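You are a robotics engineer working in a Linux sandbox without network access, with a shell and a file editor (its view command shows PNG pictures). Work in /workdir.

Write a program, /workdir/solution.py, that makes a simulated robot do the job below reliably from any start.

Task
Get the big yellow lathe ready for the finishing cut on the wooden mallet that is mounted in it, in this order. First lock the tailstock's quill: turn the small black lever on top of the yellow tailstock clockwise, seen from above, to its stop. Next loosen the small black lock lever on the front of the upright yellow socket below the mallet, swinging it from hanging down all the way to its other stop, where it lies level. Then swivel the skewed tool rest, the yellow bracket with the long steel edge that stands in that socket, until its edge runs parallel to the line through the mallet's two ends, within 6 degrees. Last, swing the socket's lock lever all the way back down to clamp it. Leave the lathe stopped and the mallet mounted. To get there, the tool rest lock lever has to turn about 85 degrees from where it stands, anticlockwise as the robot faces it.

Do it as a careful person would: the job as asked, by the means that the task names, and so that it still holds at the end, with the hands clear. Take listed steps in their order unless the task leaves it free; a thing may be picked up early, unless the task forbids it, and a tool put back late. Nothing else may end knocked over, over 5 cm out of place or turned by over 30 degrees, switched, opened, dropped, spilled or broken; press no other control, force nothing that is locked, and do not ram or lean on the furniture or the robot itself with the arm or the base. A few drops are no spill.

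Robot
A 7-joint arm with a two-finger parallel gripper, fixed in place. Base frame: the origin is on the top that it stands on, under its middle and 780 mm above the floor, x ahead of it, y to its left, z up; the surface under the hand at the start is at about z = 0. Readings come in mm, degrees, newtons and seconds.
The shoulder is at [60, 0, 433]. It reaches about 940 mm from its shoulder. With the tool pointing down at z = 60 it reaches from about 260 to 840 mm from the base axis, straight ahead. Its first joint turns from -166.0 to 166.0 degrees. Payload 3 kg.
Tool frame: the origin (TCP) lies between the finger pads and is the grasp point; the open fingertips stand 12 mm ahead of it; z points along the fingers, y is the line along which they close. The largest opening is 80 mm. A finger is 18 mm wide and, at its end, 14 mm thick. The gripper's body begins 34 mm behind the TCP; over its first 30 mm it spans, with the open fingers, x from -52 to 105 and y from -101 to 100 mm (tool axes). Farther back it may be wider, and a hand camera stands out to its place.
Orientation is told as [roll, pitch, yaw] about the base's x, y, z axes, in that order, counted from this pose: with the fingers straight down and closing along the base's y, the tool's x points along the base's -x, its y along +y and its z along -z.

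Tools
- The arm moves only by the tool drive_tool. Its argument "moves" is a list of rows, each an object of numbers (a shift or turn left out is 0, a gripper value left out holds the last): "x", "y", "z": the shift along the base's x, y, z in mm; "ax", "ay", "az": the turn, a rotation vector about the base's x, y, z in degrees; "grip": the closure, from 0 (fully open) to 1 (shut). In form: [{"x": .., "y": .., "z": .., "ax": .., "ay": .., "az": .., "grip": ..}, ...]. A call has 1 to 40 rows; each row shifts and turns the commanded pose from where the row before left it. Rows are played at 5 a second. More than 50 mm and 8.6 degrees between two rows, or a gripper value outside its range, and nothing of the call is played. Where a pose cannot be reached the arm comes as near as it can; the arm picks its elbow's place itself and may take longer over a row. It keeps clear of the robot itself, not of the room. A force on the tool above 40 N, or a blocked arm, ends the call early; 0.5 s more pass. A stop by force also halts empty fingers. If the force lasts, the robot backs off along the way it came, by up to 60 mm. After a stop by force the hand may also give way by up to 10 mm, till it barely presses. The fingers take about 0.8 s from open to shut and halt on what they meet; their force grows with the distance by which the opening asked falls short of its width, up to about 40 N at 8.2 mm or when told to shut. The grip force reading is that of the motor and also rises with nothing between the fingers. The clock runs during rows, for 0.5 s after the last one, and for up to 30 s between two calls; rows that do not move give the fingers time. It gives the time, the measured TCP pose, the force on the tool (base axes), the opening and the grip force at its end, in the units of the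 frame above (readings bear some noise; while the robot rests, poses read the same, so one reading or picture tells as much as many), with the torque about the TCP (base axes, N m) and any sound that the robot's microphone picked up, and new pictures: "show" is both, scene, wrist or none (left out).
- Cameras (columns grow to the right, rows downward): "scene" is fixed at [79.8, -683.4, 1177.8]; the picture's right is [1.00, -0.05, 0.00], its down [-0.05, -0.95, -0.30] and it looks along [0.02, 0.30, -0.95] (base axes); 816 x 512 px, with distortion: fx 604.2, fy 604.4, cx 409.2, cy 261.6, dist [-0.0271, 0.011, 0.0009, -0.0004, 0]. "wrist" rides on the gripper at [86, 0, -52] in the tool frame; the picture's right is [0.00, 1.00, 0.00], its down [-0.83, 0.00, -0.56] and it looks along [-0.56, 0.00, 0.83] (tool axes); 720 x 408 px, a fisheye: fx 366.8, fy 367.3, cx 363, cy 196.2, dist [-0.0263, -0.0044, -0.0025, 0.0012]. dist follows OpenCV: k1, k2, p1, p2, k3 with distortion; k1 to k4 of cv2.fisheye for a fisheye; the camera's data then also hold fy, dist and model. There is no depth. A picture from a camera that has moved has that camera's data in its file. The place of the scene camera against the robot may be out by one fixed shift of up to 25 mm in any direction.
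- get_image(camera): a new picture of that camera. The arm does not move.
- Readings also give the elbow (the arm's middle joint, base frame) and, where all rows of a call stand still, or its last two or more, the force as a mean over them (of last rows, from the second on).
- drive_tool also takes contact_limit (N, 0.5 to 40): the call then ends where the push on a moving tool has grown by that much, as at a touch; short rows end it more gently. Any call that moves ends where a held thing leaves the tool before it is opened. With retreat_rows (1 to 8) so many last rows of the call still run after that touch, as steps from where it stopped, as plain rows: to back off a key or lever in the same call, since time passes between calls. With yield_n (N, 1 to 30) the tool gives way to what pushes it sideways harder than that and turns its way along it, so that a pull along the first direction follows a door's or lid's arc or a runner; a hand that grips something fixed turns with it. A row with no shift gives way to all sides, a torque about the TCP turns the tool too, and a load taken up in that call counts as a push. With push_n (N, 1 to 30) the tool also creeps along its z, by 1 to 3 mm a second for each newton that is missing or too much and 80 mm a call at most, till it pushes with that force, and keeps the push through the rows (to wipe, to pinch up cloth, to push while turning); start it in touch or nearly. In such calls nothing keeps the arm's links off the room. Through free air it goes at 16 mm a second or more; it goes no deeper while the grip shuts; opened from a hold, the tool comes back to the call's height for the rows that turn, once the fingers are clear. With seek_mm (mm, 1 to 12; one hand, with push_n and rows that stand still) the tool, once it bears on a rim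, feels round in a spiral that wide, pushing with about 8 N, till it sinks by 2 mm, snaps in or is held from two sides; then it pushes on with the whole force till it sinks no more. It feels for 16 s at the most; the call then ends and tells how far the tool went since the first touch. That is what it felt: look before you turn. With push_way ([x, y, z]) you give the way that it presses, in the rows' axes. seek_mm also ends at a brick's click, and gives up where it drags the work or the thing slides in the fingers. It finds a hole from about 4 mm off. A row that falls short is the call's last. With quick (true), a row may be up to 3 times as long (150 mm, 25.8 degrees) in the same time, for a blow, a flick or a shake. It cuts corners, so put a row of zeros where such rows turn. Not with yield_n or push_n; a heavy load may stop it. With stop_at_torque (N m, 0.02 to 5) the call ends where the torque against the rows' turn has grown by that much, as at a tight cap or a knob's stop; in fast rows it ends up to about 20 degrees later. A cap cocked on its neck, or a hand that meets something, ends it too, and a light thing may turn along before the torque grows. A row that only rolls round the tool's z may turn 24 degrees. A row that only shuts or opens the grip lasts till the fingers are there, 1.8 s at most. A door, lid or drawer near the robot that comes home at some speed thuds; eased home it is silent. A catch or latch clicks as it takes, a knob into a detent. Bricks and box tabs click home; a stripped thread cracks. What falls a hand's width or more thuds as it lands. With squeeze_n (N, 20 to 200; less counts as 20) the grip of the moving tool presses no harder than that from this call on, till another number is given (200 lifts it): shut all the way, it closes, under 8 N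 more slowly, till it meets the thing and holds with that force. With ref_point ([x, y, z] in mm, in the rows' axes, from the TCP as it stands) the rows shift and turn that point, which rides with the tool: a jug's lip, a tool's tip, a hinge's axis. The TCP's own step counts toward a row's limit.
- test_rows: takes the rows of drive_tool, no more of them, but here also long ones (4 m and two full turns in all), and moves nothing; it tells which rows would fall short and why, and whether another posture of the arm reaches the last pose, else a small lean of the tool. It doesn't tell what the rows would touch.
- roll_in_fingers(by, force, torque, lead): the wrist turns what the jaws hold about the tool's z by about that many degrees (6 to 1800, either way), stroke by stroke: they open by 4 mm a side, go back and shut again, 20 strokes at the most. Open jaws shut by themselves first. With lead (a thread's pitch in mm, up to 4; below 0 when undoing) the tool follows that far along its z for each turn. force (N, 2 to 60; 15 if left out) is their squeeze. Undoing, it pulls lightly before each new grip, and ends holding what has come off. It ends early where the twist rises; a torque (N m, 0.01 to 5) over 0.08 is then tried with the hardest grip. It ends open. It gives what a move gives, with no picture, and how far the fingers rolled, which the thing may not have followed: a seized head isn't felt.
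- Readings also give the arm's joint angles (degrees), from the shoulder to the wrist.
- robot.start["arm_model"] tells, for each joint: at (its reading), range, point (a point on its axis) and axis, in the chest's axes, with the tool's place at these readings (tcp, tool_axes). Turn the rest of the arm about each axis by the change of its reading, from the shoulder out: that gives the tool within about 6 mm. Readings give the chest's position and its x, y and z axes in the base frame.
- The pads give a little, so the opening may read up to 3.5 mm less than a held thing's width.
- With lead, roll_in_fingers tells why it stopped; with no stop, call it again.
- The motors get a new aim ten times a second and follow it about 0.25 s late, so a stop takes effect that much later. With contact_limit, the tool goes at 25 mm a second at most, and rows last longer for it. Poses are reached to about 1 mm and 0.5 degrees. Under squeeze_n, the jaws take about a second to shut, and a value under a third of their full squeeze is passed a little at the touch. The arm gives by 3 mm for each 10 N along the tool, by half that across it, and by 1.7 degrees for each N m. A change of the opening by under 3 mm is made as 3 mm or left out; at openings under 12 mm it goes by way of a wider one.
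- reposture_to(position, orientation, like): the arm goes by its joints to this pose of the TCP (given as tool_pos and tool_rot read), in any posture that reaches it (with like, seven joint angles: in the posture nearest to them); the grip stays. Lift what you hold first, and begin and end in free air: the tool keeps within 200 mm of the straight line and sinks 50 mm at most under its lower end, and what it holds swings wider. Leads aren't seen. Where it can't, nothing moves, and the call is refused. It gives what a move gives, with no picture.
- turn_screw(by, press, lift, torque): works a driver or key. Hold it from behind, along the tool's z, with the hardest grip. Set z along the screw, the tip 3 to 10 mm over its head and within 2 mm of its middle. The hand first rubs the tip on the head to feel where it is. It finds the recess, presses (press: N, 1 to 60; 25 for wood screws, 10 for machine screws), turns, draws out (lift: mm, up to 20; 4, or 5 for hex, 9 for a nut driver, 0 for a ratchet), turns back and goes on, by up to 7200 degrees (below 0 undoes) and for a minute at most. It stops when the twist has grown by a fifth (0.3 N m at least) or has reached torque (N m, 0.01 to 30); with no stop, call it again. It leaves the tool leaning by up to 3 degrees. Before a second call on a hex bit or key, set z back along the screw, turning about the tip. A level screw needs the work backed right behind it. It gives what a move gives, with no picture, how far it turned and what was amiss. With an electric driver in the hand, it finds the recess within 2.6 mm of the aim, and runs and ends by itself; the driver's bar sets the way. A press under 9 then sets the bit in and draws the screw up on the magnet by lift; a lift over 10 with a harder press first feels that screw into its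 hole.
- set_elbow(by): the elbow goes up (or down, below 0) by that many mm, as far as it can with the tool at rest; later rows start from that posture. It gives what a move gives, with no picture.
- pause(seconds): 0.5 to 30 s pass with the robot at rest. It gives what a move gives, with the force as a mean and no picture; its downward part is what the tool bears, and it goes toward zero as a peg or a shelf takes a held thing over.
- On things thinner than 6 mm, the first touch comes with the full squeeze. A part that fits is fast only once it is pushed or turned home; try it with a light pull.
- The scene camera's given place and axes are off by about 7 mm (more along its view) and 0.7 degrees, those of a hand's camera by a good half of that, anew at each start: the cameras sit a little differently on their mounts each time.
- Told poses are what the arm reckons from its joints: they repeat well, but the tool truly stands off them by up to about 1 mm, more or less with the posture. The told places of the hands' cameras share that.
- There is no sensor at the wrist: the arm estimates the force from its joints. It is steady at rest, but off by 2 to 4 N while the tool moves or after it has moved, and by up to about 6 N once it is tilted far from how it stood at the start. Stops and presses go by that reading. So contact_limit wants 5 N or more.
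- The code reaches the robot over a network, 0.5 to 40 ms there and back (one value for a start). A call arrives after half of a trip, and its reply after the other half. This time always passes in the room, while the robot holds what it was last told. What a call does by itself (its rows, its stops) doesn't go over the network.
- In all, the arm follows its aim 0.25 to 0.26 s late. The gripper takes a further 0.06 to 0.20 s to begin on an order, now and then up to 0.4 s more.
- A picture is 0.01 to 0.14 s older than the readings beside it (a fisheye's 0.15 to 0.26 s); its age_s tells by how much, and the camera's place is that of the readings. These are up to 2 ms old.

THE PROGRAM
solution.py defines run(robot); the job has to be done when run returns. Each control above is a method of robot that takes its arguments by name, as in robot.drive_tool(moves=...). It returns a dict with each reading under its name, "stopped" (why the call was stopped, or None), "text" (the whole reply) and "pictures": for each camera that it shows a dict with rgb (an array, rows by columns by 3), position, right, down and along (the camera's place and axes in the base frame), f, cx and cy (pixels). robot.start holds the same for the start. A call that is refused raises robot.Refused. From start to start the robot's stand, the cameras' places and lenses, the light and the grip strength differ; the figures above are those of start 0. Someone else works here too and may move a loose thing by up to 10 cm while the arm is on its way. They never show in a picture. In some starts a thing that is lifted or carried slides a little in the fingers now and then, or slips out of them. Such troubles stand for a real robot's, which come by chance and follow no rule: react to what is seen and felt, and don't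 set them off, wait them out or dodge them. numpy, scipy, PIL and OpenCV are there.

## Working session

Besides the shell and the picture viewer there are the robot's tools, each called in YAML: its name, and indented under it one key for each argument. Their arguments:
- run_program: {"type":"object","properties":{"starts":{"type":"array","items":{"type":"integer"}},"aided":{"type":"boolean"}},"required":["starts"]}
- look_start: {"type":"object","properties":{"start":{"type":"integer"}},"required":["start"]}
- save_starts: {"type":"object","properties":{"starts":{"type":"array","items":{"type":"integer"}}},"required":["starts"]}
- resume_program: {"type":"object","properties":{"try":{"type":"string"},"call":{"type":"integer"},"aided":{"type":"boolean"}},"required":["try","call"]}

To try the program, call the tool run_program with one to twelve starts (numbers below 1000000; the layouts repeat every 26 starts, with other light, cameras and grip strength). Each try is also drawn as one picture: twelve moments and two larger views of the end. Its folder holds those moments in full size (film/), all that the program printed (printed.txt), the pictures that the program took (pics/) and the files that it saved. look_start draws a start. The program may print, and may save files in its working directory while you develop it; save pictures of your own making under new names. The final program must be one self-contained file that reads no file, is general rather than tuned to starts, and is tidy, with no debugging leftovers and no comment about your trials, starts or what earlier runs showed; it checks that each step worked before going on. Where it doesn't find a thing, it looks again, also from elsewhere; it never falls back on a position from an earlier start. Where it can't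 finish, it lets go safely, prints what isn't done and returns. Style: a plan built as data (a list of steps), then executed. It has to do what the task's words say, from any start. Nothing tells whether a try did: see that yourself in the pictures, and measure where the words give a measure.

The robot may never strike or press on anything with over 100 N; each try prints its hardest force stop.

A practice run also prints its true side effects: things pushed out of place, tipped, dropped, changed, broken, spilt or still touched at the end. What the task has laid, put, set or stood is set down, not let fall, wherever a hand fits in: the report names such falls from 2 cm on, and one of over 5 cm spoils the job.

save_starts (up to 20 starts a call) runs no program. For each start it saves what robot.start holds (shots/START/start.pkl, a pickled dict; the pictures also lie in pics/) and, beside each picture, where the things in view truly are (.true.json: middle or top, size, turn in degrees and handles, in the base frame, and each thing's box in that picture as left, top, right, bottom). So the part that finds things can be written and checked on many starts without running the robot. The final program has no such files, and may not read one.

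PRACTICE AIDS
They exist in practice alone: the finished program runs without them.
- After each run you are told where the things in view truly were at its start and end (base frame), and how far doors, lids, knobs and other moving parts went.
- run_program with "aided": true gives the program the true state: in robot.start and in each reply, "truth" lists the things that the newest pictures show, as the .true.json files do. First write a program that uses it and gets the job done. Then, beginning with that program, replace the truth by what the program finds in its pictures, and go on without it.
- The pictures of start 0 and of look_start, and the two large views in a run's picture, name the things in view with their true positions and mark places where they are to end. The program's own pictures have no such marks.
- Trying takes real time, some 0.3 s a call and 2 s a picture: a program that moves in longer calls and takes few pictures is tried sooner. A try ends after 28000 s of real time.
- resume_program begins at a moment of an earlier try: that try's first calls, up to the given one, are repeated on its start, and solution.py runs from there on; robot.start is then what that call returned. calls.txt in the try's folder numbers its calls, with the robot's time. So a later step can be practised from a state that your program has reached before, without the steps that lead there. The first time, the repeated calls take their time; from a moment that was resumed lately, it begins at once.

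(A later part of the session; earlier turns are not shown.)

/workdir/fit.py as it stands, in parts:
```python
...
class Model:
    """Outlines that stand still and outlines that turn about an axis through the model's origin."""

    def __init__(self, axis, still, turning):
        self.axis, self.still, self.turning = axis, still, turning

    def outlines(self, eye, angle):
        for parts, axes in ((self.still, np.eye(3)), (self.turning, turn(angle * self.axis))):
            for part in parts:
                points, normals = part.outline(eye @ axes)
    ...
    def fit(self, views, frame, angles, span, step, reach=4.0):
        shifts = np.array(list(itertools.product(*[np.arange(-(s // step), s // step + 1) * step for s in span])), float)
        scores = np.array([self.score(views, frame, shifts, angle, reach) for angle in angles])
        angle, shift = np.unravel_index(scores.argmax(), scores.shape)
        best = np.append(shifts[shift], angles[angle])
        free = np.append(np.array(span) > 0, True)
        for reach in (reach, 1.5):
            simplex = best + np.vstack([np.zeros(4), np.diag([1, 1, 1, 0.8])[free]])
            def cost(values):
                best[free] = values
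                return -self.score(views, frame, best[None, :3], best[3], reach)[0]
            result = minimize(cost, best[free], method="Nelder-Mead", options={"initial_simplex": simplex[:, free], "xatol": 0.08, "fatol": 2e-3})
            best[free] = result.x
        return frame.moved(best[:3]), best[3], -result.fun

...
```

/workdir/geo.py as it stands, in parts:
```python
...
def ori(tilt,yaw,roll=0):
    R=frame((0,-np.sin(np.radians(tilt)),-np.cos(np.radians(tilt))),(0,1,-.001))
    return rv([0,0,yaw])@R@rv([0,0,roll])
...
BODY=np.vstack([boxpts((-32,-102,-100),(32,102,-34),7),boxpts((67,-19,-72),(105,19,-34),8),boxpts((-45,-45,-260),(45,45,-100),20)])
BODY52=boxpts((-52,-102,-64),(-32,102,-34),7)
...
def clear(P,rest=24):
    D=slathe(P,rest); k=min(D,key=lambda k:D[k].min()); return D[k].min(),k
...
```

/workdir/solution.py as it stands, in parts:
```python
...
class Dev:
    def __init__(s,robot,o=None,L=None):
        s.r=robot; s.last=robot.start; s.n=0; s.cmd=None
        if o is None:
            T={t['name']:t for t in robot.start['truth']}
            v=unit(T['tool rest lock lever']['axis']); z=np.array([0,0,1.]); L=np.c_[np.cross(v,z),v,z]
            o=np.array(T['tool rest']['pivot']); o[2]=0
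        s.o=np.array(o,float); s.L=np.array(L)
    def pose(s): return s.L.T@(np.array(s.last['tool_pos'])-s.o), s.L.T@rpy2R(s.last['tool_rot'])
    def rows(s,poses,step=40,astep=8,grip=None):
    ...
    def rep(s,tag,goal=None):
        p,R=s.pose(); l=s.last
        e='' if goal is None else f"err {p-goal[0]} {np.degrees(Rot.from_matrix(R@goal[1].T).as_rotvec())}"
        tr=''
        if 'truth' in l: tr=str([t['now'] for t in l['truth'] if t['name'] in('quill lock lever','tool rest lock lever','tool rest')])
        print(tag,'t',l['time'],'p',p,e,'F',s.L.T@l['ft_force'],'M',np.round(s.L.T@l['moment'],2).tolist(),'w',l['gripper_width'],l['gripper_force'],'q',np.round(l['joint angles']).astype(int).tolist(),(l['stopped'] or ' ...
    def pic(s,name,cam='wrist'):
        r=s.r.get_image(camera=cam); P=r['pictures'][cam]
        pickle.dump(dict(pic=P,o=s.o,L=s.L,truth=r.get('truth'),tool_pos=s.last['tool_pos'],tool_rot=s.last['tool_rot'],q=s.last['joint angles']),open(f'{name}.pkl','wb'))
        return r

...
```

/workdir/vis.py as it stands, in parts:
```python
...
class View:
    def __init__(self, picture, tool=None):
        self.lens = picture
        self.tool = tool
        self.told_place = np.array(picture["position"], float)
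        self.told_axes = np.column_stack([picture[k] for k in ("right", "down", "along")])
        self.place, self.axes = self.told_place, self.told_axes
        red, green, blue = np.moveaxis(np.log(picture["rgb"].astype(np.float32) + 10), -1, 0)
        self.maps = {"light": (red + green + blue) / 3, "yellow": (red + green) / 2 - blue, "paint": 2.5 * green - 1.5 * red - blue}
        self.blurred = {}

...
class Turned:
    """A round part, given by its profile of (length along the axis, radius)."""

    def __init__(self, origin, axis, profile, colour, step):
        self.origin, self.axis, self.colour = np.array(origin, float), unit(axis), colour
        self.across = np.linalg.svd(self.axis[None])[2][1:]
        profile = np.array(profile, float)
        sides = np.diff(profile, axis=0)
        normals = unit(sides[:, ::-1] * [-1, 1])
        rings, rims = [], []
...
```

```bash
cd /workdir; cat > main.py <<'E'
"""Gets the lathe ready for the finishing cut.

The lathe is found by its colours and each part is then placed by fitting its outline to the hand camera's
pictures. The levers are pushed round with a finger until they are felt to stop, and the tool rest is nudged
parallel to the mallet. Every step is checked in a new picture.

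Lathe axes: x along the spindle toward the headstock, y out of the front, z up, with the origin under the
socket. Lengths are in mm, angles in degrees, forces in N.
"""
import itertools
from dataclasses import dataclass
from typing import Callable

import cv2
import numpy as np
from scipy.ndimage import map_coordinates, maximum_filter
from scipy.optimize import minimize
from scipy.spatial.transform import Rotation

X, Y, Z = np.eye(3)


class Trouble(Exception):
    """A step did not go as it should."""


# ---------------------------------------------------------------- geometry

def unit(vector):
    vector = np.asarray(vector, float)
    return vector / np.linalg.norm(vector, axis=-1, keepdims=True)


def turn(vector):
    return Rotation.from_rotvec(vector, degrees=True).as_matrix()


class Frame:
    """A place with its axes as columns; a @ b is b, given in a, told in a's parent."""

    def __init__(self, origin=(0, 0, 0), axes=np.eye(3)):
        self.origin, self.axes = np.array(origin, float), axes

    def __matmul__(self, other):
        return Frame(self.outward(other.origin), self.axes @ other.axes)

    def inverse(self):
        return Frame(-self.origin @ self.axes, self.axes.T)

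    def outward(self, points):
        return self.origin + points @ self.axes.T

    def inward(self, points):
        return (points - self.origin) @ self.axes

    def step_to(self, other):
        """The shift and the rotation vector that lead to the other frame."""
        return other.origin - self.origin, Rotation.from_matrix(other.axes @ self.axes.T).as_rotvec(degrees=True)


def grip_axes(tilt=0, yaw=0, roll=0):
    """Tool axes: fingers down and camera in front, then tilted toward the lathe, yawed and rolled."""
    return turn(yaw * Z) @ turn(-tilt * X) @ np.column_stack([Y, X, -Z]) @ turn(roll * Z)


# ---------------------------------------------------------------- pictures and outlines

class View:
    """A picture with its camera's pose, split into brightness, yellowness and yellow paint as against wood."""

    def __init__(self, picture, correction=Frame()):
        self.lens = picture
        told = Frame(picture["position"], np.column_stack([picture[key] for key in ("right", "down", "along")]))
        self.camera = correction @ told
        red, green, blue = np.moveaxis(np.log(picture["rgb"].astype(np.float32) + 10), -1, 0)
        self.maps = {"light": (red + green + blue) / 3,
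                     "yellow": (red + green) / 2 - blue,
                     "paint": 2.5 * green - 1.5 * red - blue}
        self.blurred = {}

    def project(self, points):
        x, y, z = np.moveaxis(self.camera.inward(points), -1, 0)
        k = self.lens["dist"]
        if self.lens["model"] == "fisheye":
            radius = np.hypot(x, y) + 1e-9
            angle = np.arctan2(radius, z)
            scale = angle * np.polyval([k[3], k[2], k[1], k[0], 1], np.minimum(angle, 1.3) ** 2) / radius
            a, b = x * scale, y * scale
        else:
            x, y = x / np.maximum(z, 1), y / np.maximum(z, 1)
            square = np.minimum(x * x + y * y, 2)
            scale = np.polyval([k[4], k[1], k[0], 1], square)
            a = x * scale + 2 * k[2] * x * y + k[3] * (square + 2 * x * x)
            b = y * scale + 2 * k[3] * x * y + k[2] * (square + 2 * y * y)
        return np.stack([self.lens["f"] * a + self.lens["cx"], self.lens["fy"] * b + self.lens["cy"]], -1)

    def sample(self, channel, pixels, blur):
        if (channel, blur) not in self.blurred:
            self.blurred[channel, blur] = cv2.GaussianBlur(self.maps[channel], (0, 0), blur)
        return map_coordinates(self.blurred[channel, blur], [pixels[..., 1], pixels[..., 0]], order=1, cval=np.nan)

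    def evidence(self, colour, points, normals, reach):
        """From -1 to 1 for each point: does the colour end there, going outward along the normal?"""
        channel, contrast, signed = colour
        pixels = self.project(points)
        across = reach * unit(self.project(points + normals) - pixels)
        change = self.sample(channel, pixels - across, reach / 2) - self.sample(channel, pixels + across, reach / 2)
        strength = np.tanh(np.nan_to_num(change) / contrast)
        return strength if signed else np.abs(strength)


class Edge:
    """A straight border of a colour."""

    def __init__(self, start, end, normal, colour, spacing):
        self.points = np.linspace(start, end, int(np.linalg.norm(np.subtract(end, start)) / spacing) + 2)
        self.normals = np.broadcast_to(unit(normal), self.points.shape)
        self.colour = colour

    def outline(self, eye):
        return self.points, self.normals


class Turned:
    """A round part, given by its profile of (length along the axis, radius)."""

    def __init__(self, origin, axis, profile, colour, spacing):
        self.origin, self.axis, self.colour = np.array(origin, float), unit(axis), colour
        self.across = np.linalg.svd(self.axis[None])[2][1:]
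        profile = np.array(profile, float)
        sides = np.diff(profile, axis=0)
        normals = unit(sides[:, ::-1] * [-1, 1])
        rings, rims = [], []
        for i, (corner, side) in enumerate(zip(profile, sides)):
            if side[0] > 0:
                count = int(np.hypot(*side) / spacing) + 1
                rings += [(*(corner + side * (j + 0.5) / count), *normals[i]) for j in range(count)]
            if i and normals[i, 0] > normals[i - 1, 0]:
                bearings = np.arange(0, 2 * np.pi, spacing / corner[1])
                rims += [(*corner, *normals[i - 1], *normals[i], bearing) for bearing in bearings]
        self.rings, self.rims = np.reshape(rings, (-1, 4)), np.reshape(rims, (-1, 7))

    def outline(self, eye):
        """The points, with their normals, where the line of sight grazes a side or a rim."""
        height, offset = (eye - self.origin) @ self.axis, self.across @ (eye - self.origin)
        bearing, distance = np.arctan2(offset[1], offset[0]), np.hypot(*offset)
        rings, rims = self.rings, self.rims
        cos = (rings[:, 1] + (rings[:, 0] - height) * rings[:, 2] / rings[:, 3]) / distance
        rings, swing = rings[np.abs(cos) < 1], np.arccos(cos[np.abs(cos) < 1])
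        sight = [height, 0] - rims[:, :2] + np.outer(distance * np.cos(rims[:, 6] - bearing), [0, 1])
        before, after = (sight * rims[:, 2:4]).sum(1), (sight * rims[:, 4:6]).sum(1)
        grazing = unit(rims[:, 2:4] * np.abs(after)[:, None] + rims[:, 4:6] * np.abs(before)[:, None])
        spots = np.vstack([np.column_stack([rings, bearing + swing]),
                           np.column_stack([rings, bearing - swing]),
                           np.column_stack([rims[:, :2], grazing, rims[:, 6]])[before * after < 0]])
        out = np.column_stack([np.cos(spots[:, 4]), np.sin(spots[:, 4])]) @ self.across
        points = self.origin + spots[:, :1] * self.axis + spots[:, 1:2] * out
        return points, spots[:, 2:3] * self.axis + spots[:, 3:4] * out


@dataclass
class Model:
    """Outlines that stand still and outlines that turn about an axis through the model's origin."""
    name: str
    axis: np.ndarray
    angles: np.ndarray
    least_score: float
    still: list
    turning: list

    def outlines(self, eye, angle):
        for parts, axes in ((self.still, np.eye(3)), (self.turning, turn(angle * self.axis))):
            for part in parts:
                points, normals = part.outline(eye @ axes)
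                yield part.colour, points @ axes.T, normals @ axes.T

    def scores(self, views, frame, shifts, angle, reach):
        return np.hstack([
            view.evidence(colour, frame.outward(points + shifts[:, None]), normals @ frame.axes.T, reach)
            for view in views
            for colour, points, normals in self.outlines(frame.inward(view.camera.origin) - shifts.mean(0), angle)
        ]).mean(1)

    def fit(self, views, frame, span, step, reach=4.0):
        """The frame, shifted by about the span at most, and the angle at which the views show the model."""
        ticks = [np.arange(-(size // step), size // step + 1) * step for size in span]
        shifts = np.array(list(itertools.product(*ticks)), float)
        scores = np.array([self.scores(views, frame, shifts, angle, reach) for angle in self.angles])
        angle_index, shift_index = np.unravel_index(scores.argmax(), scores.shape)
        best = np.append(shifts[shift_index], self.angles[angle_index])
        free = np.append(np.array(span) > 0, True)

        def cost(values, reach):
            best[free] = values
            return -self.scores(views, frame, best[None, :3], best[3], reach)[0]

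        for reach in (reach, 1.5):
            simplex = best[free] + np.vstack([np.zeros(free.sum()), np.eye(free.sum())])
            result = minimize(cost, best[free], (reach,), "Nelder-Mead",
                              options={"initial_simplex": simplex, "xatol": 0.05, "fatol": 1e-3})
            best[free] = result.x
        if -result.fun < self.least_score:
            raise Trouble(f"the {self.name} is not seen clearly")
        return frame @ Frame(best[:3]), best[3]


# ---------------------------------------------------------------- what the lathe and the fingers look like

YELLOW, GREY = ("yellow", 0.3, True), ("yellow", -0.4, True)
BLACK, SHINY = ("light", -0.5, True), ("light", 0.5, False)

SPINDLE = np.array([0, -107.6, 350])
QUILL_PIVOT = Frame((-284, -123.6, 418))
SOCKET_PIVOT = Frame((0, 0, 215))

MALLET = Model("mallet", Z, np.arange(-4, 4.1, 1), 0.15, [], [
    Turned(SPINDLE, X, [(-136, 0), (-136, 16), (-127, 26.5), (10, 28), (24, 44), (45, 52.5), (166, 54),
                        (178, 44), (178, 0)], YELLOW, 6),
    Turned(SPINDLE, X, [(-400, 30), (-231, 30), (-231, 0)], YELLOW, 6),
    Turned(SPINDLE, X, [(-225, 15), (-160, 15)], SHINY, 6)])
QUILL_LEVER = Model("quill lever", Z, np.arange(-105, 6, 5), 0.35, [
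    Turned((0, 0, 0), Z, [(-27, 0), (-27, 9.8), (-2, 9.8), (-2, 0)], BLACK, 2)], [
    Turned((0, 0, -9.5), (1, 0, 0.35), [(12, 8), (40, 6), (44, 7.6), (53, 7.6), (57, 5), (57, 0)], BLACK, 2)])
SOCKET_LEVER = Model("socket lever", Y, np.arange(-6, 97, 6), 0.3, [
    Turned((0, 0, 0), Z, [(-83, 0), (-83, 29), (22, 29)], YELLOW, 4),
    Turned((0, 0, 0), Y, [(32, 0), (32, 6.5), (44, 6.5), (47, 8.5), (67, 8.5), (67, 0)], BLACK, 2)], [
    Turned((0, 61, 0), (0, 0.14, -1), [(12, 8), (39, 6.3)], BLACK, 2),
    Turned((0, 61, 0), (0, 0.14, -1), [(42, 7.2), (53, 7.2), (55.5, 5), (55.5, 0)], GREY, 2)])
TOOL_REST = Model("tool rest", Z, np.arange(-30, 31, 1), 0.4, [], [
    Edge((-165, -19, 129), (155, -19, 129), (0, -1, 1), YELLOW, 5),
    Turned((0, -28, 133), X, [(-172, 4), (164, 4)], SHINY, 10)])

FINGER_EDGES = [(40, 9.5, 48.5, 9.5, BLACK), (49.3, 8.5, 49.3, -5, BLACK), (47.5, -6.3, 40.5, -13.3, BLACK),
                (50, 9.5, 53.5, 9.5, SHINY), (54.3, 8.5, 54.3, -5, SHINY), (56.2, -6.5, 63, -17, SHINY)]
FINGERS = Model("open gripper", unit((-0.56, 0, 0.83)), np.zeros(1), 0.3, [], [
    Edge((9, side * y0, z0), (9, side * y1, z1), (0, side * (z0 - z1), y1 - y0), colour, 1)
    for side in (1, -1) for y0, z0, y1, z1, colour in FINGER_EDGES])

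PAINT, PALE_PAINT, WOOD, STEEL = (0.8, 0.55), (0.6, 0.35), (0.4, 0.1), (0.05, 0.0)
TOP_VIEW = [
    (PAINT, [(-435, -90), (-375, -20), (-230, -20), (-228, -90)]),
    (STEEL, [(-330, -78), (-320, -35), (-250, -35), (-250, -78)]),
    (PALE_PAINT, [(-435, -80), (-228, -80), (-228, -140), (-435, -140)]),
    (PAINT, [(-145, -85), (-15, 20), (50, 22), (155, 50), (0, -14)]),
    (PAINT, [(170, -10), (266, -10), (266, -195), (200, -160)]),
    (STEEL, [(185, -85), (250, -85), (250, -135), (185, -135)]),
    (WOOD, [(-135, -86), (10, -84), (35, -57), (185, -55), (185, -165), (35, -167), (10, -140), (-135, -142)]),
]
TOP_VIEW_BOX = np.array([[-462, -238], [266, 56]])
SEARCH_BOX = np.array([[-560, -770], [560, -175]])
CELL = 7.0
HEADINGS = np.arange(0.0, 360.0, 2.0)


def top_view_scores(view):
    """How well the lathe's colours match a picture, for each heading and place that has it facing the robot."""
    columns, rows = np.int32((TOP_VIEW_BOX[1] - TOP_VIEW_BOX[0]) / CELL)
    pattern = np.zeros((rows, columns, 2), np.float32)
    for colour, polygon in TOP_VIEW:
        cv2.fillPoly(pattern, [np.int32((polygon - TOP_VIEW_BOX[0]) / CELL * 16)], colour, shift=4)
    pattern = cv2.GaussianBlur(pattern, (0, 0), 1.0)
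    ticks = np.arange(-1400, 1401, CELL)
    pixels = view.project(np.stack(np.broadcast_arrays(ticks[None, :], ticks[:, None], SPINDLE[2]), -1))
    seen = np.stack([view.sample(channel, pixels, 2.0) for channel in ("yellow", "paint")], -1)
    seen = np.clip(np.nan_to_num(seen - np.nanpercentile(seen, 30, axis=(0, 1))), 0, PAINT)
    grain = np.random.default_rng(0).normal(0, 0.04, seen.shape)  # keeps blank areas from matching
    seen = np.float32(seen + grain)
    low, high = SEARCH_BOX + TOP_VIEW_BOX
    size = tuple(np.int32((high - low) / CELL))
    scores = []
    for heading in HEADINGS:
        axes = turn(heading * Z)[:2, :2]
        warp = np.column_stack([axes, (axes @ low - ticks[0]) / CELL])
        strip = cv2.warpAffine(seen, warp, size, flags=cv2.INTER_LINEAR | cv2.WARP_INVERSE_MAP)
        scores.append(cv2.matchTemplate(strip, pattern, cv2.TM_CCOEFF_NORMED))
    return np.maximum(scores, 0)


def spot_lathe(wrist, scene=None):
    """The lathe's frame, roughly. The scene camera's place is less sure, so its match may lie a little aside."""
    scores = top_view_scores(wrist)
    if scene is not None:
        scores = np.hypot(scores, maximum_filter(top_view_scores(scene), (3, 5, 5)))
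    if scores.max() < 0.45:
        raise Trouble("the lathe is not seen")
    heading, row, column = np.unravel_index(scores.argmax(), scores.shape)
    return Frame(axes=turn(HEADINGS[heading] * Z)) @ Frame((*(SEARCH_BOX[0] + CELL * np.array([column, row])), 0))


# ---------------------------------------------------------------- the hand

OPEN, SHUT = 0.0, 1.0


class Hand:
    """Moves the tool through poses in the base frame and takes the hand camera's pictures."""

    def __init__(self, robot):
        self.robot = robot
        self.reading = robot.start
        self.aim = self.pose
        self.mount_error = Frame()

    @property
    def pose(self):
        axes = Rotation.from_euler("xyz", self.reading["tool_rot"], degrees=True).as_matrix()
        return Frame(self.reading["tool_pos"], axes @ np.diag([-1.0, 1.0, -1.0]))

    @property
    def force(self):
        return np.array(self.reading["ft_force"], float)

    def rows(self, poses):
        rows = []
        for start, end in zip([self.aim, *poses], poses):
            shift, twist = start.step_to(end)
            count = int(max(np.linalg.norm(shift) / 35, np.linalg.norm(twist) / 8)) + 1
            rows += [dict(zip(("x", "y", "z", "ax", "ay", "az"), (np.append(shift, twist) / count).tolist()))] * count
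        return rows

    def move(self, poses, grip, **limits):
        """Returns whether the move ran to its end, rather than being stopped by a force."""
        rows = [{**row, "grip": grip} for row in self.rows(poses)]
        for first in range(0, len(rows), 40):
            self.reading = self.robot.drive_tool(moves=rows[first:first + 40], **limits)
            if self.reading["stopped"]:
                self.aim = self.pose
                return False
        self.aim = poses[-1]
        return True

    def travel(self, poses, grip, **limits):
        """A move through free air that has to arrive."""
        if "would fall short" in self.robot.test_rows(moves=self.rows(poses)[:40]):
            raise Trouble("the way is out of the arm's reach")
        for way, tolerance in ((poses, 2), (poses[-1:], 4)):
            if not self.move(way, grip, **limits):
                raise Trouble("the hand met something on its way")
            shift, twist = self.pose.step_to(poses[-1])
            if max(np.linalg.norm(shift), np.linalg.norm(twist)) < tolerance:
                return
            self.aim = self.pose
        raise Trouble("the hand did not arrive")

    def picture(self, camera="wrist"):
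        self.reading = self.robot.pause(seconds=0.5)
        return self.robot.get_image(camera=camera)["pictures"][camera]

    def view(self, picture):
        """A picture taken at the present pose, with the camera's place corrected."""
        return View(picture, self.pose @ self.mount_error.inverse() @ self.pose.inverse())

    def calibrate(self, picture):
        """Learns how the camera sits on its mount from where it sees the open fingers."""
        seen, roll = FINGERS.fit([View(picture)], self.pose, (12, 12, 12), 1.5)
        self.mount_error = self.pose.inverse() @ seen @ Frame(axes=turn(roll * FINGERS.axis))


# ---------------------------------------------------------------- the work

OVERVIEW = Frame((-50, -45, 560), grip_axes(-10))
QUILL_VIEW = Frame((-265, -120, 495), grip_axes())
FRONT_GATE = Frame((-160, 80, 460), grip_axes(0, 20))
SIDE_VIEW = Frame((-130, 110, 260), grip_axes(60, 40, 15))
BELOW_REST = 330
OTHER_SPOTS = [(0, 0, 0), (-20, 0, 12), (15, 10, 20)]
SEARCH_BEARINGS = [-45, 45, 110, -110]

STOP_FORCE = 15
LEVER_TOLERANCE = 8
REST_TOLERANCE = 3.5


@dataclass
class Lever:
    """A lever, where to look at it from, and how the hand is held to push it."""
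    model: Model
    viewpoint: Frame
    hand_axes: np.ndarray
    grip: float
    finger: np.ndarray
    stand_off: float


@dataclass
class Swing:
    """Pushing a lever to one of its stops. The finger trails the lever by an angle, on the side of its sign."""
    lever: Lever
    stop: float
    trail: float
    track: tuple
    first_stroke: float = 0

    def pose(self, angle, backed_off=0):
        """The tool's pose, in the pivot's frame, with the finger at this angle."""
        lever = self.lever
        place = turn(angle * lever.model.axis) @ self.track - lever.hand_axes @ (lever.finger + backed_off * Z)
        return Frame(place, lever.hand_axes)


QUILL = Lever(QUILL_LEVER, QUILL_VIEW, grip_axes(), SHUT, np.zeros(3), 60)
SOCKET = Lever(SOCKET_LEVER, SIDE_VIEW, SIDE_VIEW.axes, OPEN, 47 * Y, 40)
LOCK_QUILL = Swing(QUILL, stop=-95, trail=26, track=(48, 0, 0))
LOOSEN_SOCKET = Swing(SOCKET, stop=90, trail=-13, track=(0, 77, -46), first_stroke=40)
CLAMP_SOCKET = Swing(SOCKET, stop=0, trail=19, track=(0, 70, -50))


class Job:
    """What is known of the lathe so far, and the actions and checks that the plan is made of."""

    def __init__(self, robot):
        self.robot, self.hand = robot, Hand(robot)
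        self.attempt = 0
        self.lathe = self.overview = None
        self.pivots, self.angles = {}, {}
        self.stop_felt = False
        self.skew = None

    def go_to(self, pose, grip=OPEN):
        """Travels to a pose; the space under the tool rest is entered and left by way of the front."""
        low_now, low_then = self.hand.pose.origin[2] < BELOW_REST, pose.origin[2] < BELOW_REST
        way = [] if low_now == low_then else [SIDE_VIEW, FRONT_GATE] if low_now else [FRONT_GATE, SIDE_VIEW]
        self.hand.travel([self.lathe @ point for point in way] + [pose], grip)

    def look_from(self, viewpoint):
        """A new view; each further attempt at a step looks from a different spot."""
        self.go_to(self.lathe @ Frame(OTHER_SPOTS[self.attempt % len(OTHER_SPOTS)]) @ viewpoint)
        return self.hand.view(self.hand.picture())

    def find_lathe(self):
        pictures = self.robot.start["pictures"]
        if self.attempt:
            self.search_from(SEARCH_BEARINGS[self.attempt - 1])
            pictures = {camera: self.hand.picture(camera) for camera in ("wrist", "scene")}
        self.lathe = spot_lathe(View(pictures["wrist"]), View(pictures["scene"]))

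    def search_from(self, bearing):
        """Swings the hand round the robot, high up and with the camera looking outward."""
        x, y, _ = self.hand.pose.origin
        bearings = np.linspace(np.degrees(np.arctan2(y, x)), bearing, 6)
        self.hand.travel([Frame(axes=turn((b + 90) * Z)) @ Frame((0, -430, 620), grip_axes()) for b in bearings], OPEN)

    def confirm_lathe(self):
        self.go_to(self.lathe @ OVERVIEW)
        picture = self.hand.picture()
        self.hand.calibrate(picture)
        self.overview = self.hand.view(picture)
        frame, heading = MALLET.fit([self.overview], spot_lathe(self.overview), (21, 15, 0), 3)
        self.lathe = frame @ Frame(axes=turn(heading * Z))
        self.pivots = {QUILL_LEVER.name: self.lathe @ QUILL_PIVOT, SOCKET_LEVER.name: self.lathe @ SOCKET_PIVOT}

    def find_lever(self, lever):
        """Places the lever's pivot from the overview and a near view together."""
        name = lever.model.name
        views = [self.overview, self.look_from(lever.viewpoint)]
        self.pivots[name], _ = lever.model.fit(views, self.pivots[name], (12, 12, 9), 3)

    def read_lever(self, lever):
        name = lever.model.name
        _, self.angles[name] = lever.model.fit([self.look_from(lever.viewpoint)], self.pivots[name], (0, 0, 2), 2)
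        return self.angles[name]

    def swing_lever(self, swing):
        lever, hand, way = swing.lever, self.hand, -np.sign(swing.trail)
        pivot, start = self.pivots[lever.model.name], self.read_lever(lever) + swing.trail
        entry, near_stop = start - 17 * way, swing.stop + swing.trail - 10 * way
        self.stop_felt = False
        self.go_to(pivot @ swing.pose(entry, lever.stand_off), lever.grip)
        try:
            hand.travel([pivot @ swing.pose(entry)], lever.grip, contact_limit=10)
            idle_force, angle = hand.force, entry
            if swing.first_stroke and (near_stop - start) * way > swing.first_stroke:
                angle = start + swing.first_stroke * way
                self.sweep(swing, np.linspace(entry, angle, 4)[1:])
            if (near_stop - angle) * way > 0:
                self.sweep(swing, np.linspace(angle, near_stop, int(abs(near_stop - angle) / 8) + 2)[1:], contact_limit=25)
            self.stop_felt = self.feel_for_stop(swing, near_stop + 3 * way * np.arange(1, 11), idle_force)
        finally:
            self.release(swing)

    def sweep(self, swing, angles, **limits):
        pivot = self.pivots[swing.lever.model.name]
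        if not self.hand.move([pivot @ swing.pose(angle) for angle in angles], swing.lever.grip, **limits):
            raise Trouble(f"the {swing.lever.model.name} is blocked")

    def feel_for_stop(self, swing, angles, idle_force):
        """Goes on in short steps until the finger stalls and the lever pushes back."""
        hand = self.hand
        for angle in angles:
            aim, place = hand.aim.origin, hand.pose.origin
            self.sweep(swing, [angle], contact_limit=20)
            step = hand.aim.origin - aim
            progress = (hand.pose.origin - place) @ step / (step @ step)
            push = (idle_force - hand.force) @ unit(step)
            if push > (STOP_FORCE if progress < 0.6 else 1.7 * STOP_FORCE):
                return True
        return False

    def release(self, swing):
        """Backs the finger off along the lever's arc and draws it out."""
        lever, hand = swing.lever, self.hand
        pivot = self.pivots[lever.model.name]
        finger = pivot.inward(hand.pose.outward(lever.finger))
        angles = swing.stop + np.sign(swing.trail) * np.arange(-20, 140)
        places = np.array([turn(angle * lever.model.axis) @ swing.track for angle in angles])
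        angle = angles[np.linalg.norm(places - finger, axis=1).argmin()] + 10 * np.sign(swing.trail)
        hand.move([pivot @ swing.pose(angle), pivot @ swing.pose(angle, lever.stand_off)], lever.grip)

    def check_lever(self, swing):
        name = swing.lever.model.name
        miss = abs(self.read_lever(swing.lever) - swing.stop)
        if miss > LEVER_TOLERANCE:
            raise Trouble(f"the {name} is {miss:.0f} degrees from its stop")
        if not self.stop_felt:
            raise Trouble(f"the stop of the {name} was not felt")

    def read_rest(self):
        """The angle from the mallet's axis to the rest's edge, both taken from one picture."""
        view = self.look_from(OVERVIEW)
        _, mallet = MALLET.fit([view], self.lathe, (6, 6, 0), 3)
        _, edge = TOOL_REST.fit([view], self.pivots[SOCKET_LEVER.name], (0, 6, 0), 2)
        self.skew = edge - mallet
        return edge, mallet

    def square_rest(self):
        """Pushes the end of the rest that sticks out toward the mallet, with the shut fingers."""
        edge, mallet = self.read_rest()
        if abs(self.skew) < REST_TOLERANCE:
            return
        side = np.sign(self.skew)

        def touching(angle, gap=0, lift=0):
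            slope = np.radians(side * angle)
            front = 9 + (114 * np.sin(slope) - 13) / np.cos(slope)
            return self.pivots[SOCKET_LEVER.name] @ Frame((100 * side, front + gap, 130 + lift), grip_axes())

        self.go_to(touching(edge, 20, 105), SHUT)
        try:
            self.hand.travel([touching(edge, 20)], SHUT, contact_limit=10)
            if not self.hand.move([touching(mallet + side)], SHUT, contact_limit=12):
                raise Trouble("the tool rest does not swivel freely")
        finally:
            back = self.hand.pose @ Frame(15 * X)
            self.hand.move([back, back @ Frame(-120 * Z)], SHUT)

    def check_rest(self):
        self.read_rest()
        if abs(self.skew) > REST_TOLERANCE:
            raise Trouble(f"the tool rest is {abs(self.skew):.1f} degrees off parallel")

    def withdraw(self):
        if self.pivots:
            self.go_to(self.lathe @ OVERVIEW)


@dataclass
class Step:
    """Calls on the job, made in order; any that raises Trouble has the step tried again."""
    name: str
    calls: list[Callable]
    subject: tuple = ()
    attempts: int = 3


PLAN = [
    Step("find the lathe", [Job.find_lathe, Job.confirm_lathe], attempts=1 + len(SEARCH_BEARINGS)),
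    Step("find the quill lever", [Job.find_lever], (QUILL,)),
    Step("lock the quill", [Job.swing_lever, Job.check_lever], (LOCK_QUILL,)),
    Step("find the socket lever", [Job.find_lever], (SOCKET,)),
    Step("loosen the socket lever", [Job.swing_lever, Job.check_lever], (LOOSEN_SOCKET,)),
    Step("swivel the tool rest parallel to the mallet", [Job.square_rest, Job.check_rest]),
    Step("clamp the socket lever", [Job.swing_lever, Job.check_lever], (CLAMP_SOCKET,)),
    Step("see that the tool rest stayed parallel", [Job.check_rest]),
]


def carry_out(job, step):
    for job.attempt in range(step.attempts):
        try:
            for call in step.calls:
                call(job, *step.subject)
            return True
        except (Trouble, job.robot.Refused) as trouble:
            print(f"{step.name}: {trouble}")
    return False


def run(robot):
    job = Job(robot)
    for index, step in enumerate(PLAN):
        if not carry_out(job, step):
            print("Not done:", "; ".join(left.name for left in PLAN[index:]))
            carry_out(job, Step("withdraw the hand", [Job.withdraw]))
            return
    print(f"Done: quill locked, tool rest clamped {abs(job.skew):.1f} degrees off the mallet's axis.")
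E
cat > devhook.py <<'E'


# ---- practice only
import pickle as _pk
_n=[0]; _fit=Model.fit; _pic=Hand.picture; _move=Hand.move
def _log(*a):
    with open('log.txt','a') as f: print(*a,file=f)
def _fit2(s,views,frame,span,step,reach=4.0):
    least=s.least_score; s.least_score=-1
    f,a=_fit(s,views,frame,span,step,reach); s.least_score=least
    sc=s.scores(views,f,np.zeros((1,3)),a,1.5)[0]
    _log('FIT',s.name,len(views),*np.round(f.origin,1),round(np.degrees(np.arctan2(f.axes[1,0],f.axes[0,0])),2),round(a,2),round(sc,2))
    if sc<least: raise Trouble(f"the {s.name} is not seen clearly")
    return f,a
def _pic2(s,camera='wrist'):
    p=_pic(s,camera); _pk.dump(dict(pic=p,tool_pos=s.reading['tool_pos'],tool_rot=s.reading['tool_rot']),open(f'v{_n[0]:02d}.pkl','wb')); _log('PIC',_n[0]); _n[0]+=1; return p
def _move2(s,poses,grip,**k):
    ok=_move(s,poses,grip,**k); r=s.reading
    _log('MOVE',r['time'],np.round(s.pose.origin,1).tolist(),'lag',round(np.linalg.norm(s.pose.origin-poses[-1].origin),1),'F',round(np.linalg.norm(s.force),1),np.round(r['joint angles']).astype(int).tolist(),k,(r['stopped'] or '')[:40]); return ok
Model.fit=_fit2; Hand.picture=_pic2; Hand.move=_move2
E
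cat main.py devhook.py > solution.py; python3 -c "import solution"; python3 - <<'E'
import sys; sys.path.insert(0,'/workdir')
from geo import *
from scipy.spatial.transform import Slerp
def chk(A,B,w=80):
    sl=Slerp([0,1],Rot.from_matrix([A[1],B[1]])); P0=np.vstack([BODY,BODY52,finger(w,1),finger(w,-1)]); o=[]
    for rest in(24,-5):
        o.append(min((*clear(P0@sl(t).as_matrix().T+(1-t)*np.array(A[0])+t*np.array(B[0]),rest),round(t,2)) for t in np.linspace(0,1,21)))
    print(o)
G=((-160,80,460),ori(0,20)); S=((-130,110,260),ori(60,40,15)); O=((-50,-45,560),ori(-10,0)); Q=((-265,-120,495),ori(0,0))
chk(G,S); chk(Q,G); chk(O,G); chk(O,((100,60,450),ori(0,0))); chk(((100,15,465),ori(0,0)),O); chk(((100,60,345),ori(0,0)),((100,-4,345),ori(0,0)),0)
E
```

```text
[(np.float64(47.19247819965664), 'tail', np.float64(0.55)), (np.float64(29.84838468220545), 'rest', np.float64(0.8))]
[(np.float64(78.63599337915896), 'tail', np.float64(0.7)), (np.float64(78.63599337915896), 'tail', np.float64(0.7))]
[(np.float64(98.73986788067046), 'tail', np.float64(1.0)), (np.float64(98.73986788067046), 'tail', np.float64(1.0))]
[(np.float64(38.0), 'head', np.float64(1.0)), (np.float64(38.0), 'head', np.float64(1.0))]
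[(np.float64(38.63935817272329), 'head', np.float64(0.0)), (np.float64(38.63935817272329), 'head', np.float64(0.0))]
[(np.float64(-10.000276534713915), 'rest', np.float64(0.55)), (np.float64(4.050133380940053), 'rest', np.float64(1.0))]
```

run_program:
  starts: [23,13,1]

```text
start 23: the program ran to its end; ended at 102 s after 86 calls; force stops 0; side effects: none; picture: runs/016_start23/film.png
truly, at the start (base frame, mm): quill lock lever middle [519.0, -320.0, 410.0], turned to 80.0 degrees (shut 0.0, open 90.0); tool rest lock lever middle [334.0, -48.0, 201.0], turned to 0.0 degrees (shut 0.0, open 90.0); tool rest middle [403.0, -41.0, 318.0], turned to 19.7 degrees (shut -25.0, open 25.0); tailstock quill middle [500.0, -294.0, 350.0], slid to -0.2 (shut -40.0, open 40.0); tailstock door middle [450.0, -345.0, 292.0], turned to -0.0 degrees (shut 0.0, open 100.0); live centre middle [500.0, -209.0, 350.0], turned to -0.0 degrees (shut 0.0, open 360.0); tailstock hand wheel middle [503.0, -500.0, 348.0], turned to -14.1 degrees (shut -3600.0, open 3600.0); tailstock middle [495.0, -374.0, 203.0], slid to 0.0 (shut -160.0, open 200.0)
truly, at the end (base frame, mm): quill lock lever middle [528.0, -333.0, 410.0], turned to 0.0 degrees (shut 0.0, open 90.0); tool rest lock lever middle [333.0, -48.0, 201.0], turned to -0.0 degrees (shut 0.0, open 90.0); tool rest middle [405.0, -46.0, 317.0], turned to -2.8 degrees (shut -25.0, open 25.0); live centre middle [500.0, -209.0, 350.0], turned to -0.2 degrees (shut 0.0, open 360.0); mallet blank middle [500.0, -26.0, 350.0], turned 12.0 degrees; tailstock quill middle [500.0, -294.0, 350.0], slid to -0.2 (shut -40.0, open 40.0); tailstock door middle [450.0, -345.0, 292.0], turned to -0.0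 degrees (shut 0.0, open 100.0); hexagon bar middle [445.0, 281.0, 476.0], turned -87.0 degrees; wire brush middle [484.0, 307.0, 480.0], turned -61.0 degrees; small spanner middle [537.0, 300.0, 470.0], turned -75.0 degrees; direction knob middle [368.0, 292.0, 407.0], turned to -30.0 degrees (shut -30.0, open 30.0); tool rest banjo middle [464.0, -52.0, 131.0], slid to 1.1 (shut -30.0, open 70.0); blow gun middle [733.0, 186.0, 394.0], turned -90.0 degrees; headstock mat middle [493.0, 333.0, 467.0], turned -90.0 degrees
truly, parts that move: quill lock lever turns from 0 (shut) to 90 (open) degrees: 80 at the start, -0 to 80 on the way, 0 at the end; tool rest lock lever turns from 0 (shut) to 90 (open) degrees: 0 at the start, 0 to 90 on the way, -0 at the end; tool rest turns from -25 (shut) to 25 (open) degrees: 19.7 at the start, -2.8 to 19.7 on the way, -2.8 at the end; tailstock quill slides from -40 (shut) to 40 (open) mm: -0.2 at the start, -0.2 to -0.2 on the way, -0.2 at the end; tailstock door turns from 0 (shut) to 100 (open) degrees: -0 at the start, -0 to -0 on the way, -0 at the end; live centre turns from 0 (shut) to 360 (open) degrees: -0 at the start, -0.2 to -0 on the way, -0.2 at the end; tailstock hand wheel turns from -3600 (shut) to 3600 (open) degrees: -14.1 at the start, -14.1 to -14.1 on the way, -14.1 at the end; tailstock slides from -160 (shut) to 200 (open) mm: 0 at the start, 0 to 0.1 on the way, 0.1 at the end
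Done: quill locked, tool rest clamped 0.9 degrees off the mallet's axis.

start 13: the program ran to its end; ended at 120 s after 101 calls; force stops 0; side effects: none; picture: runs/016_start13/film.png
truly, at the start (base frame, mm): quill lock lever middle [420.0, 519.0, 410.0], turned to 80.0 degrees (shut 0.0, open 90.0); tool rest lock lever middle [148.0, 334.0, 201.0], turned to 0.0 degrees (shut 0.0, open 90.0); tool rest middle [141.0, 403.0, 318.0], turned to 19.7 degrees (shut -25.0, open 25.0)
truly, at the end (base frame, mm): quill lock lever middle [433.0, 528.0, 410.0], turned to 0.0 degrees (shut 0.0, open 90.0); tool rest lock lever middle [148.0, 333.0, 201.0], turned to -0.0 degrees (shut 0.0, open 90.0); tool rest middle [145.0, 405.0, 317.0], turned to -2.0 degrees (shut -25.0, open 25.0); live centre middle [309.0, 500.0, 350.0], turned to -0.1 degrees (shut 0.0, open 360.0); mallet blank middle [126.0, 500.0, 350.0], turned 106.0 degrees; tailstock quill middle [394.0, 500.0, 350.0], slid to -0.2 (shut -40.0, open 40.0); tailstock door middle [445.0, 450.0, 292.0], turned to -0.0 degrees (shut 0.0, open 100.0); hexagon bar middle [-181.0, 445.0, 476.0], turned 3.0 degrees; wire brush middle [-207.0, 484.0, 480.0], turned 29.0 degrees; small spanner middle [-200.0, 537.0, 470.0], turned 15.0 degrees; direction knob middle [-192.0, 368.0, 407.0], turned to -30.0 degrees (shut -30.0, open 30.0); tool rest banjo middle [151.0, 464.0, 131.0], slid to 1.1 (shut -30.0, open 70.0); blow gun middle [-86.0, 733.0, 394.0], turned 0.0 degrees; headstock mat middle [-233.0, 493.0, 467.0], turned 0.0 degrees
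truly, parts that move: quill lock lever turns from 0 (shut) to 90 (open) degrees: 80 at the start, -0 to 80 on the way, 0 at the end; tool rest lock lever turns from 0 (shut) to 90 (open) degrees: 0 at the start, 0 to 90 on the way, -0 at the end; tool rest turns from -25 (shut) to 25 (open) degrees: 19.7 at the start, -2 to 19.7 on the way, -2 at the end; live centre turns from 0 (shut) to 360 (open) degrees: 0 at the start, -0.1 to 0 on the way, -0.1 at the end; tailstock quill slides from -40 (shut) to 40 (open) mm: -0.2 at the start, -0.2 to -0.2 on the way, -0.2 at the end; tailstock door turns from 0 (shut) to 100 (open) degrees: -0 at the start, -0 to -0 on the way, -0 at the end; tool rest banjo slides from -30 (shut) to 70 (open) mm: 0.7 at the start, 0.7 to 1.1 on the way, 1.1 at the end; tailstock slides from -160 (shut) to 200 (open) mm: 0 at the start, 0 to 0.1 on the way, 0.1 at the end
lock the quill: the quill lever is blocked
Done: quill locked, tool rest clamped 1.5 degrees off the mallet's axis.

start 1: the program ran to its end; ended at 116 s after 99 calls; force stops 0; side effects: none; picture: runs/016_start1/film.png
truly, at the start (base frame, mm): quill lock lever middle [105.0, -699.0, 410.0], turned to 80.0 degrees (shut 0.0, open 90.0); tool rest lock lever middle [167.0, -376.0, 201.0], turned to 0.0 degrees (shut 0.0, open 90.0); tool rest middle [221.0, -420.0, 318.0], turned to 19.7 degrees (shut -25.0, open 25.0); mallet blank middle [303.0, -481.0, 349.0], turned 42.0 degrees; live centre middle [170.0, -607.0, 350.0], turned to 0.0 degrees (shut 0.0, open 360.0); wire brush middle [524.0, -231.0, 480.0], turned -106.0 degrees; small spanner middle [557.0, -273.0, 470.0], turned -120.0 degrees; direction knob middle [431.0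, -160.0, 407.0], turned to -30.0 degrees (shut -30.0, open 30.0); tailstock quill middle [110.0, -668.0, 350.0], slid to -0.2 (shut -40.0, open 40.0); headstock mat middle [549.0, -219.0, 467.0], turned -135.0 degrees; indexing bar middle [509.0, -156.0, 475.0], turned -135.0 degrees
truly, at the end (base frame, mm): quill lock lever middle [103.0, -715.0, 410.0], turned to 0.0 degrees (shut 0.0, open 90.0); tool rest lock lever middle [167.0, -375.0, 201.0], turned to -0.0 degrees (shut 0.0, open 90.0); tool rest middle [219.0, -424.0, 317.0], turned to -2.9 degrees (shut -25.0, open 25.0); live centre middle [170.0, -607.0, 350.0], turned to -0.4 degrees (shut 0.0, open 360.0); mallet blank middle [300.0, -478.0, 350.0], turned -30.0 degrees; tailstock quill middle [110.0, -668.0, 350.0], slid to -0.2 (shut -40.0, open 40.0); tailstock door middle [39.0, -668.0, 292.0], turned to -0.0 degrees (shut 0.0, open 100.0); hexagon bar middle [478.0, -222.0, 476.0], turned -132.0 degrees; wire brush middle [524.0, -231.0, 480.0], turned -106.0 degrees; small spanner middle [557.0, -273.0, 470.0], turned -120.0 degrees; direction knob middle [431.0, -160.0, 407.0], turned to -30.0 degrees (shut -30.0, open 30.0); tool rest banjo middle [257.0, -471.0, 131.0], slid to 1.1 (shut -30.0, open 70.0); blow gun middle [615.0, -493.0, 394.0], turned -135.0 degrees; headstock mat middle [549.0, -219.0, 467.0], turned -135.0 degrees
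truly, parts that move: quill lock lever turns from 0 (shut) to 90 (open) degrees: 80 at the start, -0 to 80 on the way, 0 at the end; tool rest lock lever turns from 0 (shut) to 90 (open) degrees: 0 at the start, 0 to 90 on the way, -0 at the end; tool rest turns from -25 (shut) to 25 (open) degrees: 19.7 at the start, -2.9 to 19.7 on the way, -2.9 at the end; live centre turns from 0 (shut) to 360 (open) degrees: 0 at the start, -0.4 to 0 on the way, -0.4 at the end; direction knob turns from -30 (shut) to 30 (open) degrees: -30 at the start, -30 to -30 on the way, -30 at the end; tailstock quill slides from -40 (shut) to 40 (open) mm: -0.2 at the start, -0.2 to -0.2 on the way, -0.2 at the end; tailstock door turns from 0 (shut) to 100 (open) degrees: -0 at the start, -0 to -0 on the way, -0 at the end; tool rest banjo slides from -30 (shut) to 70 (open) mm: 0.7 at the start, 0.7 to 1.1 on the way, 1.1 at the end
lock the quill: the quill lever is blocked
Done: quill locked, tool rest clamped 0.7 degrees off the mallet's axis.
```

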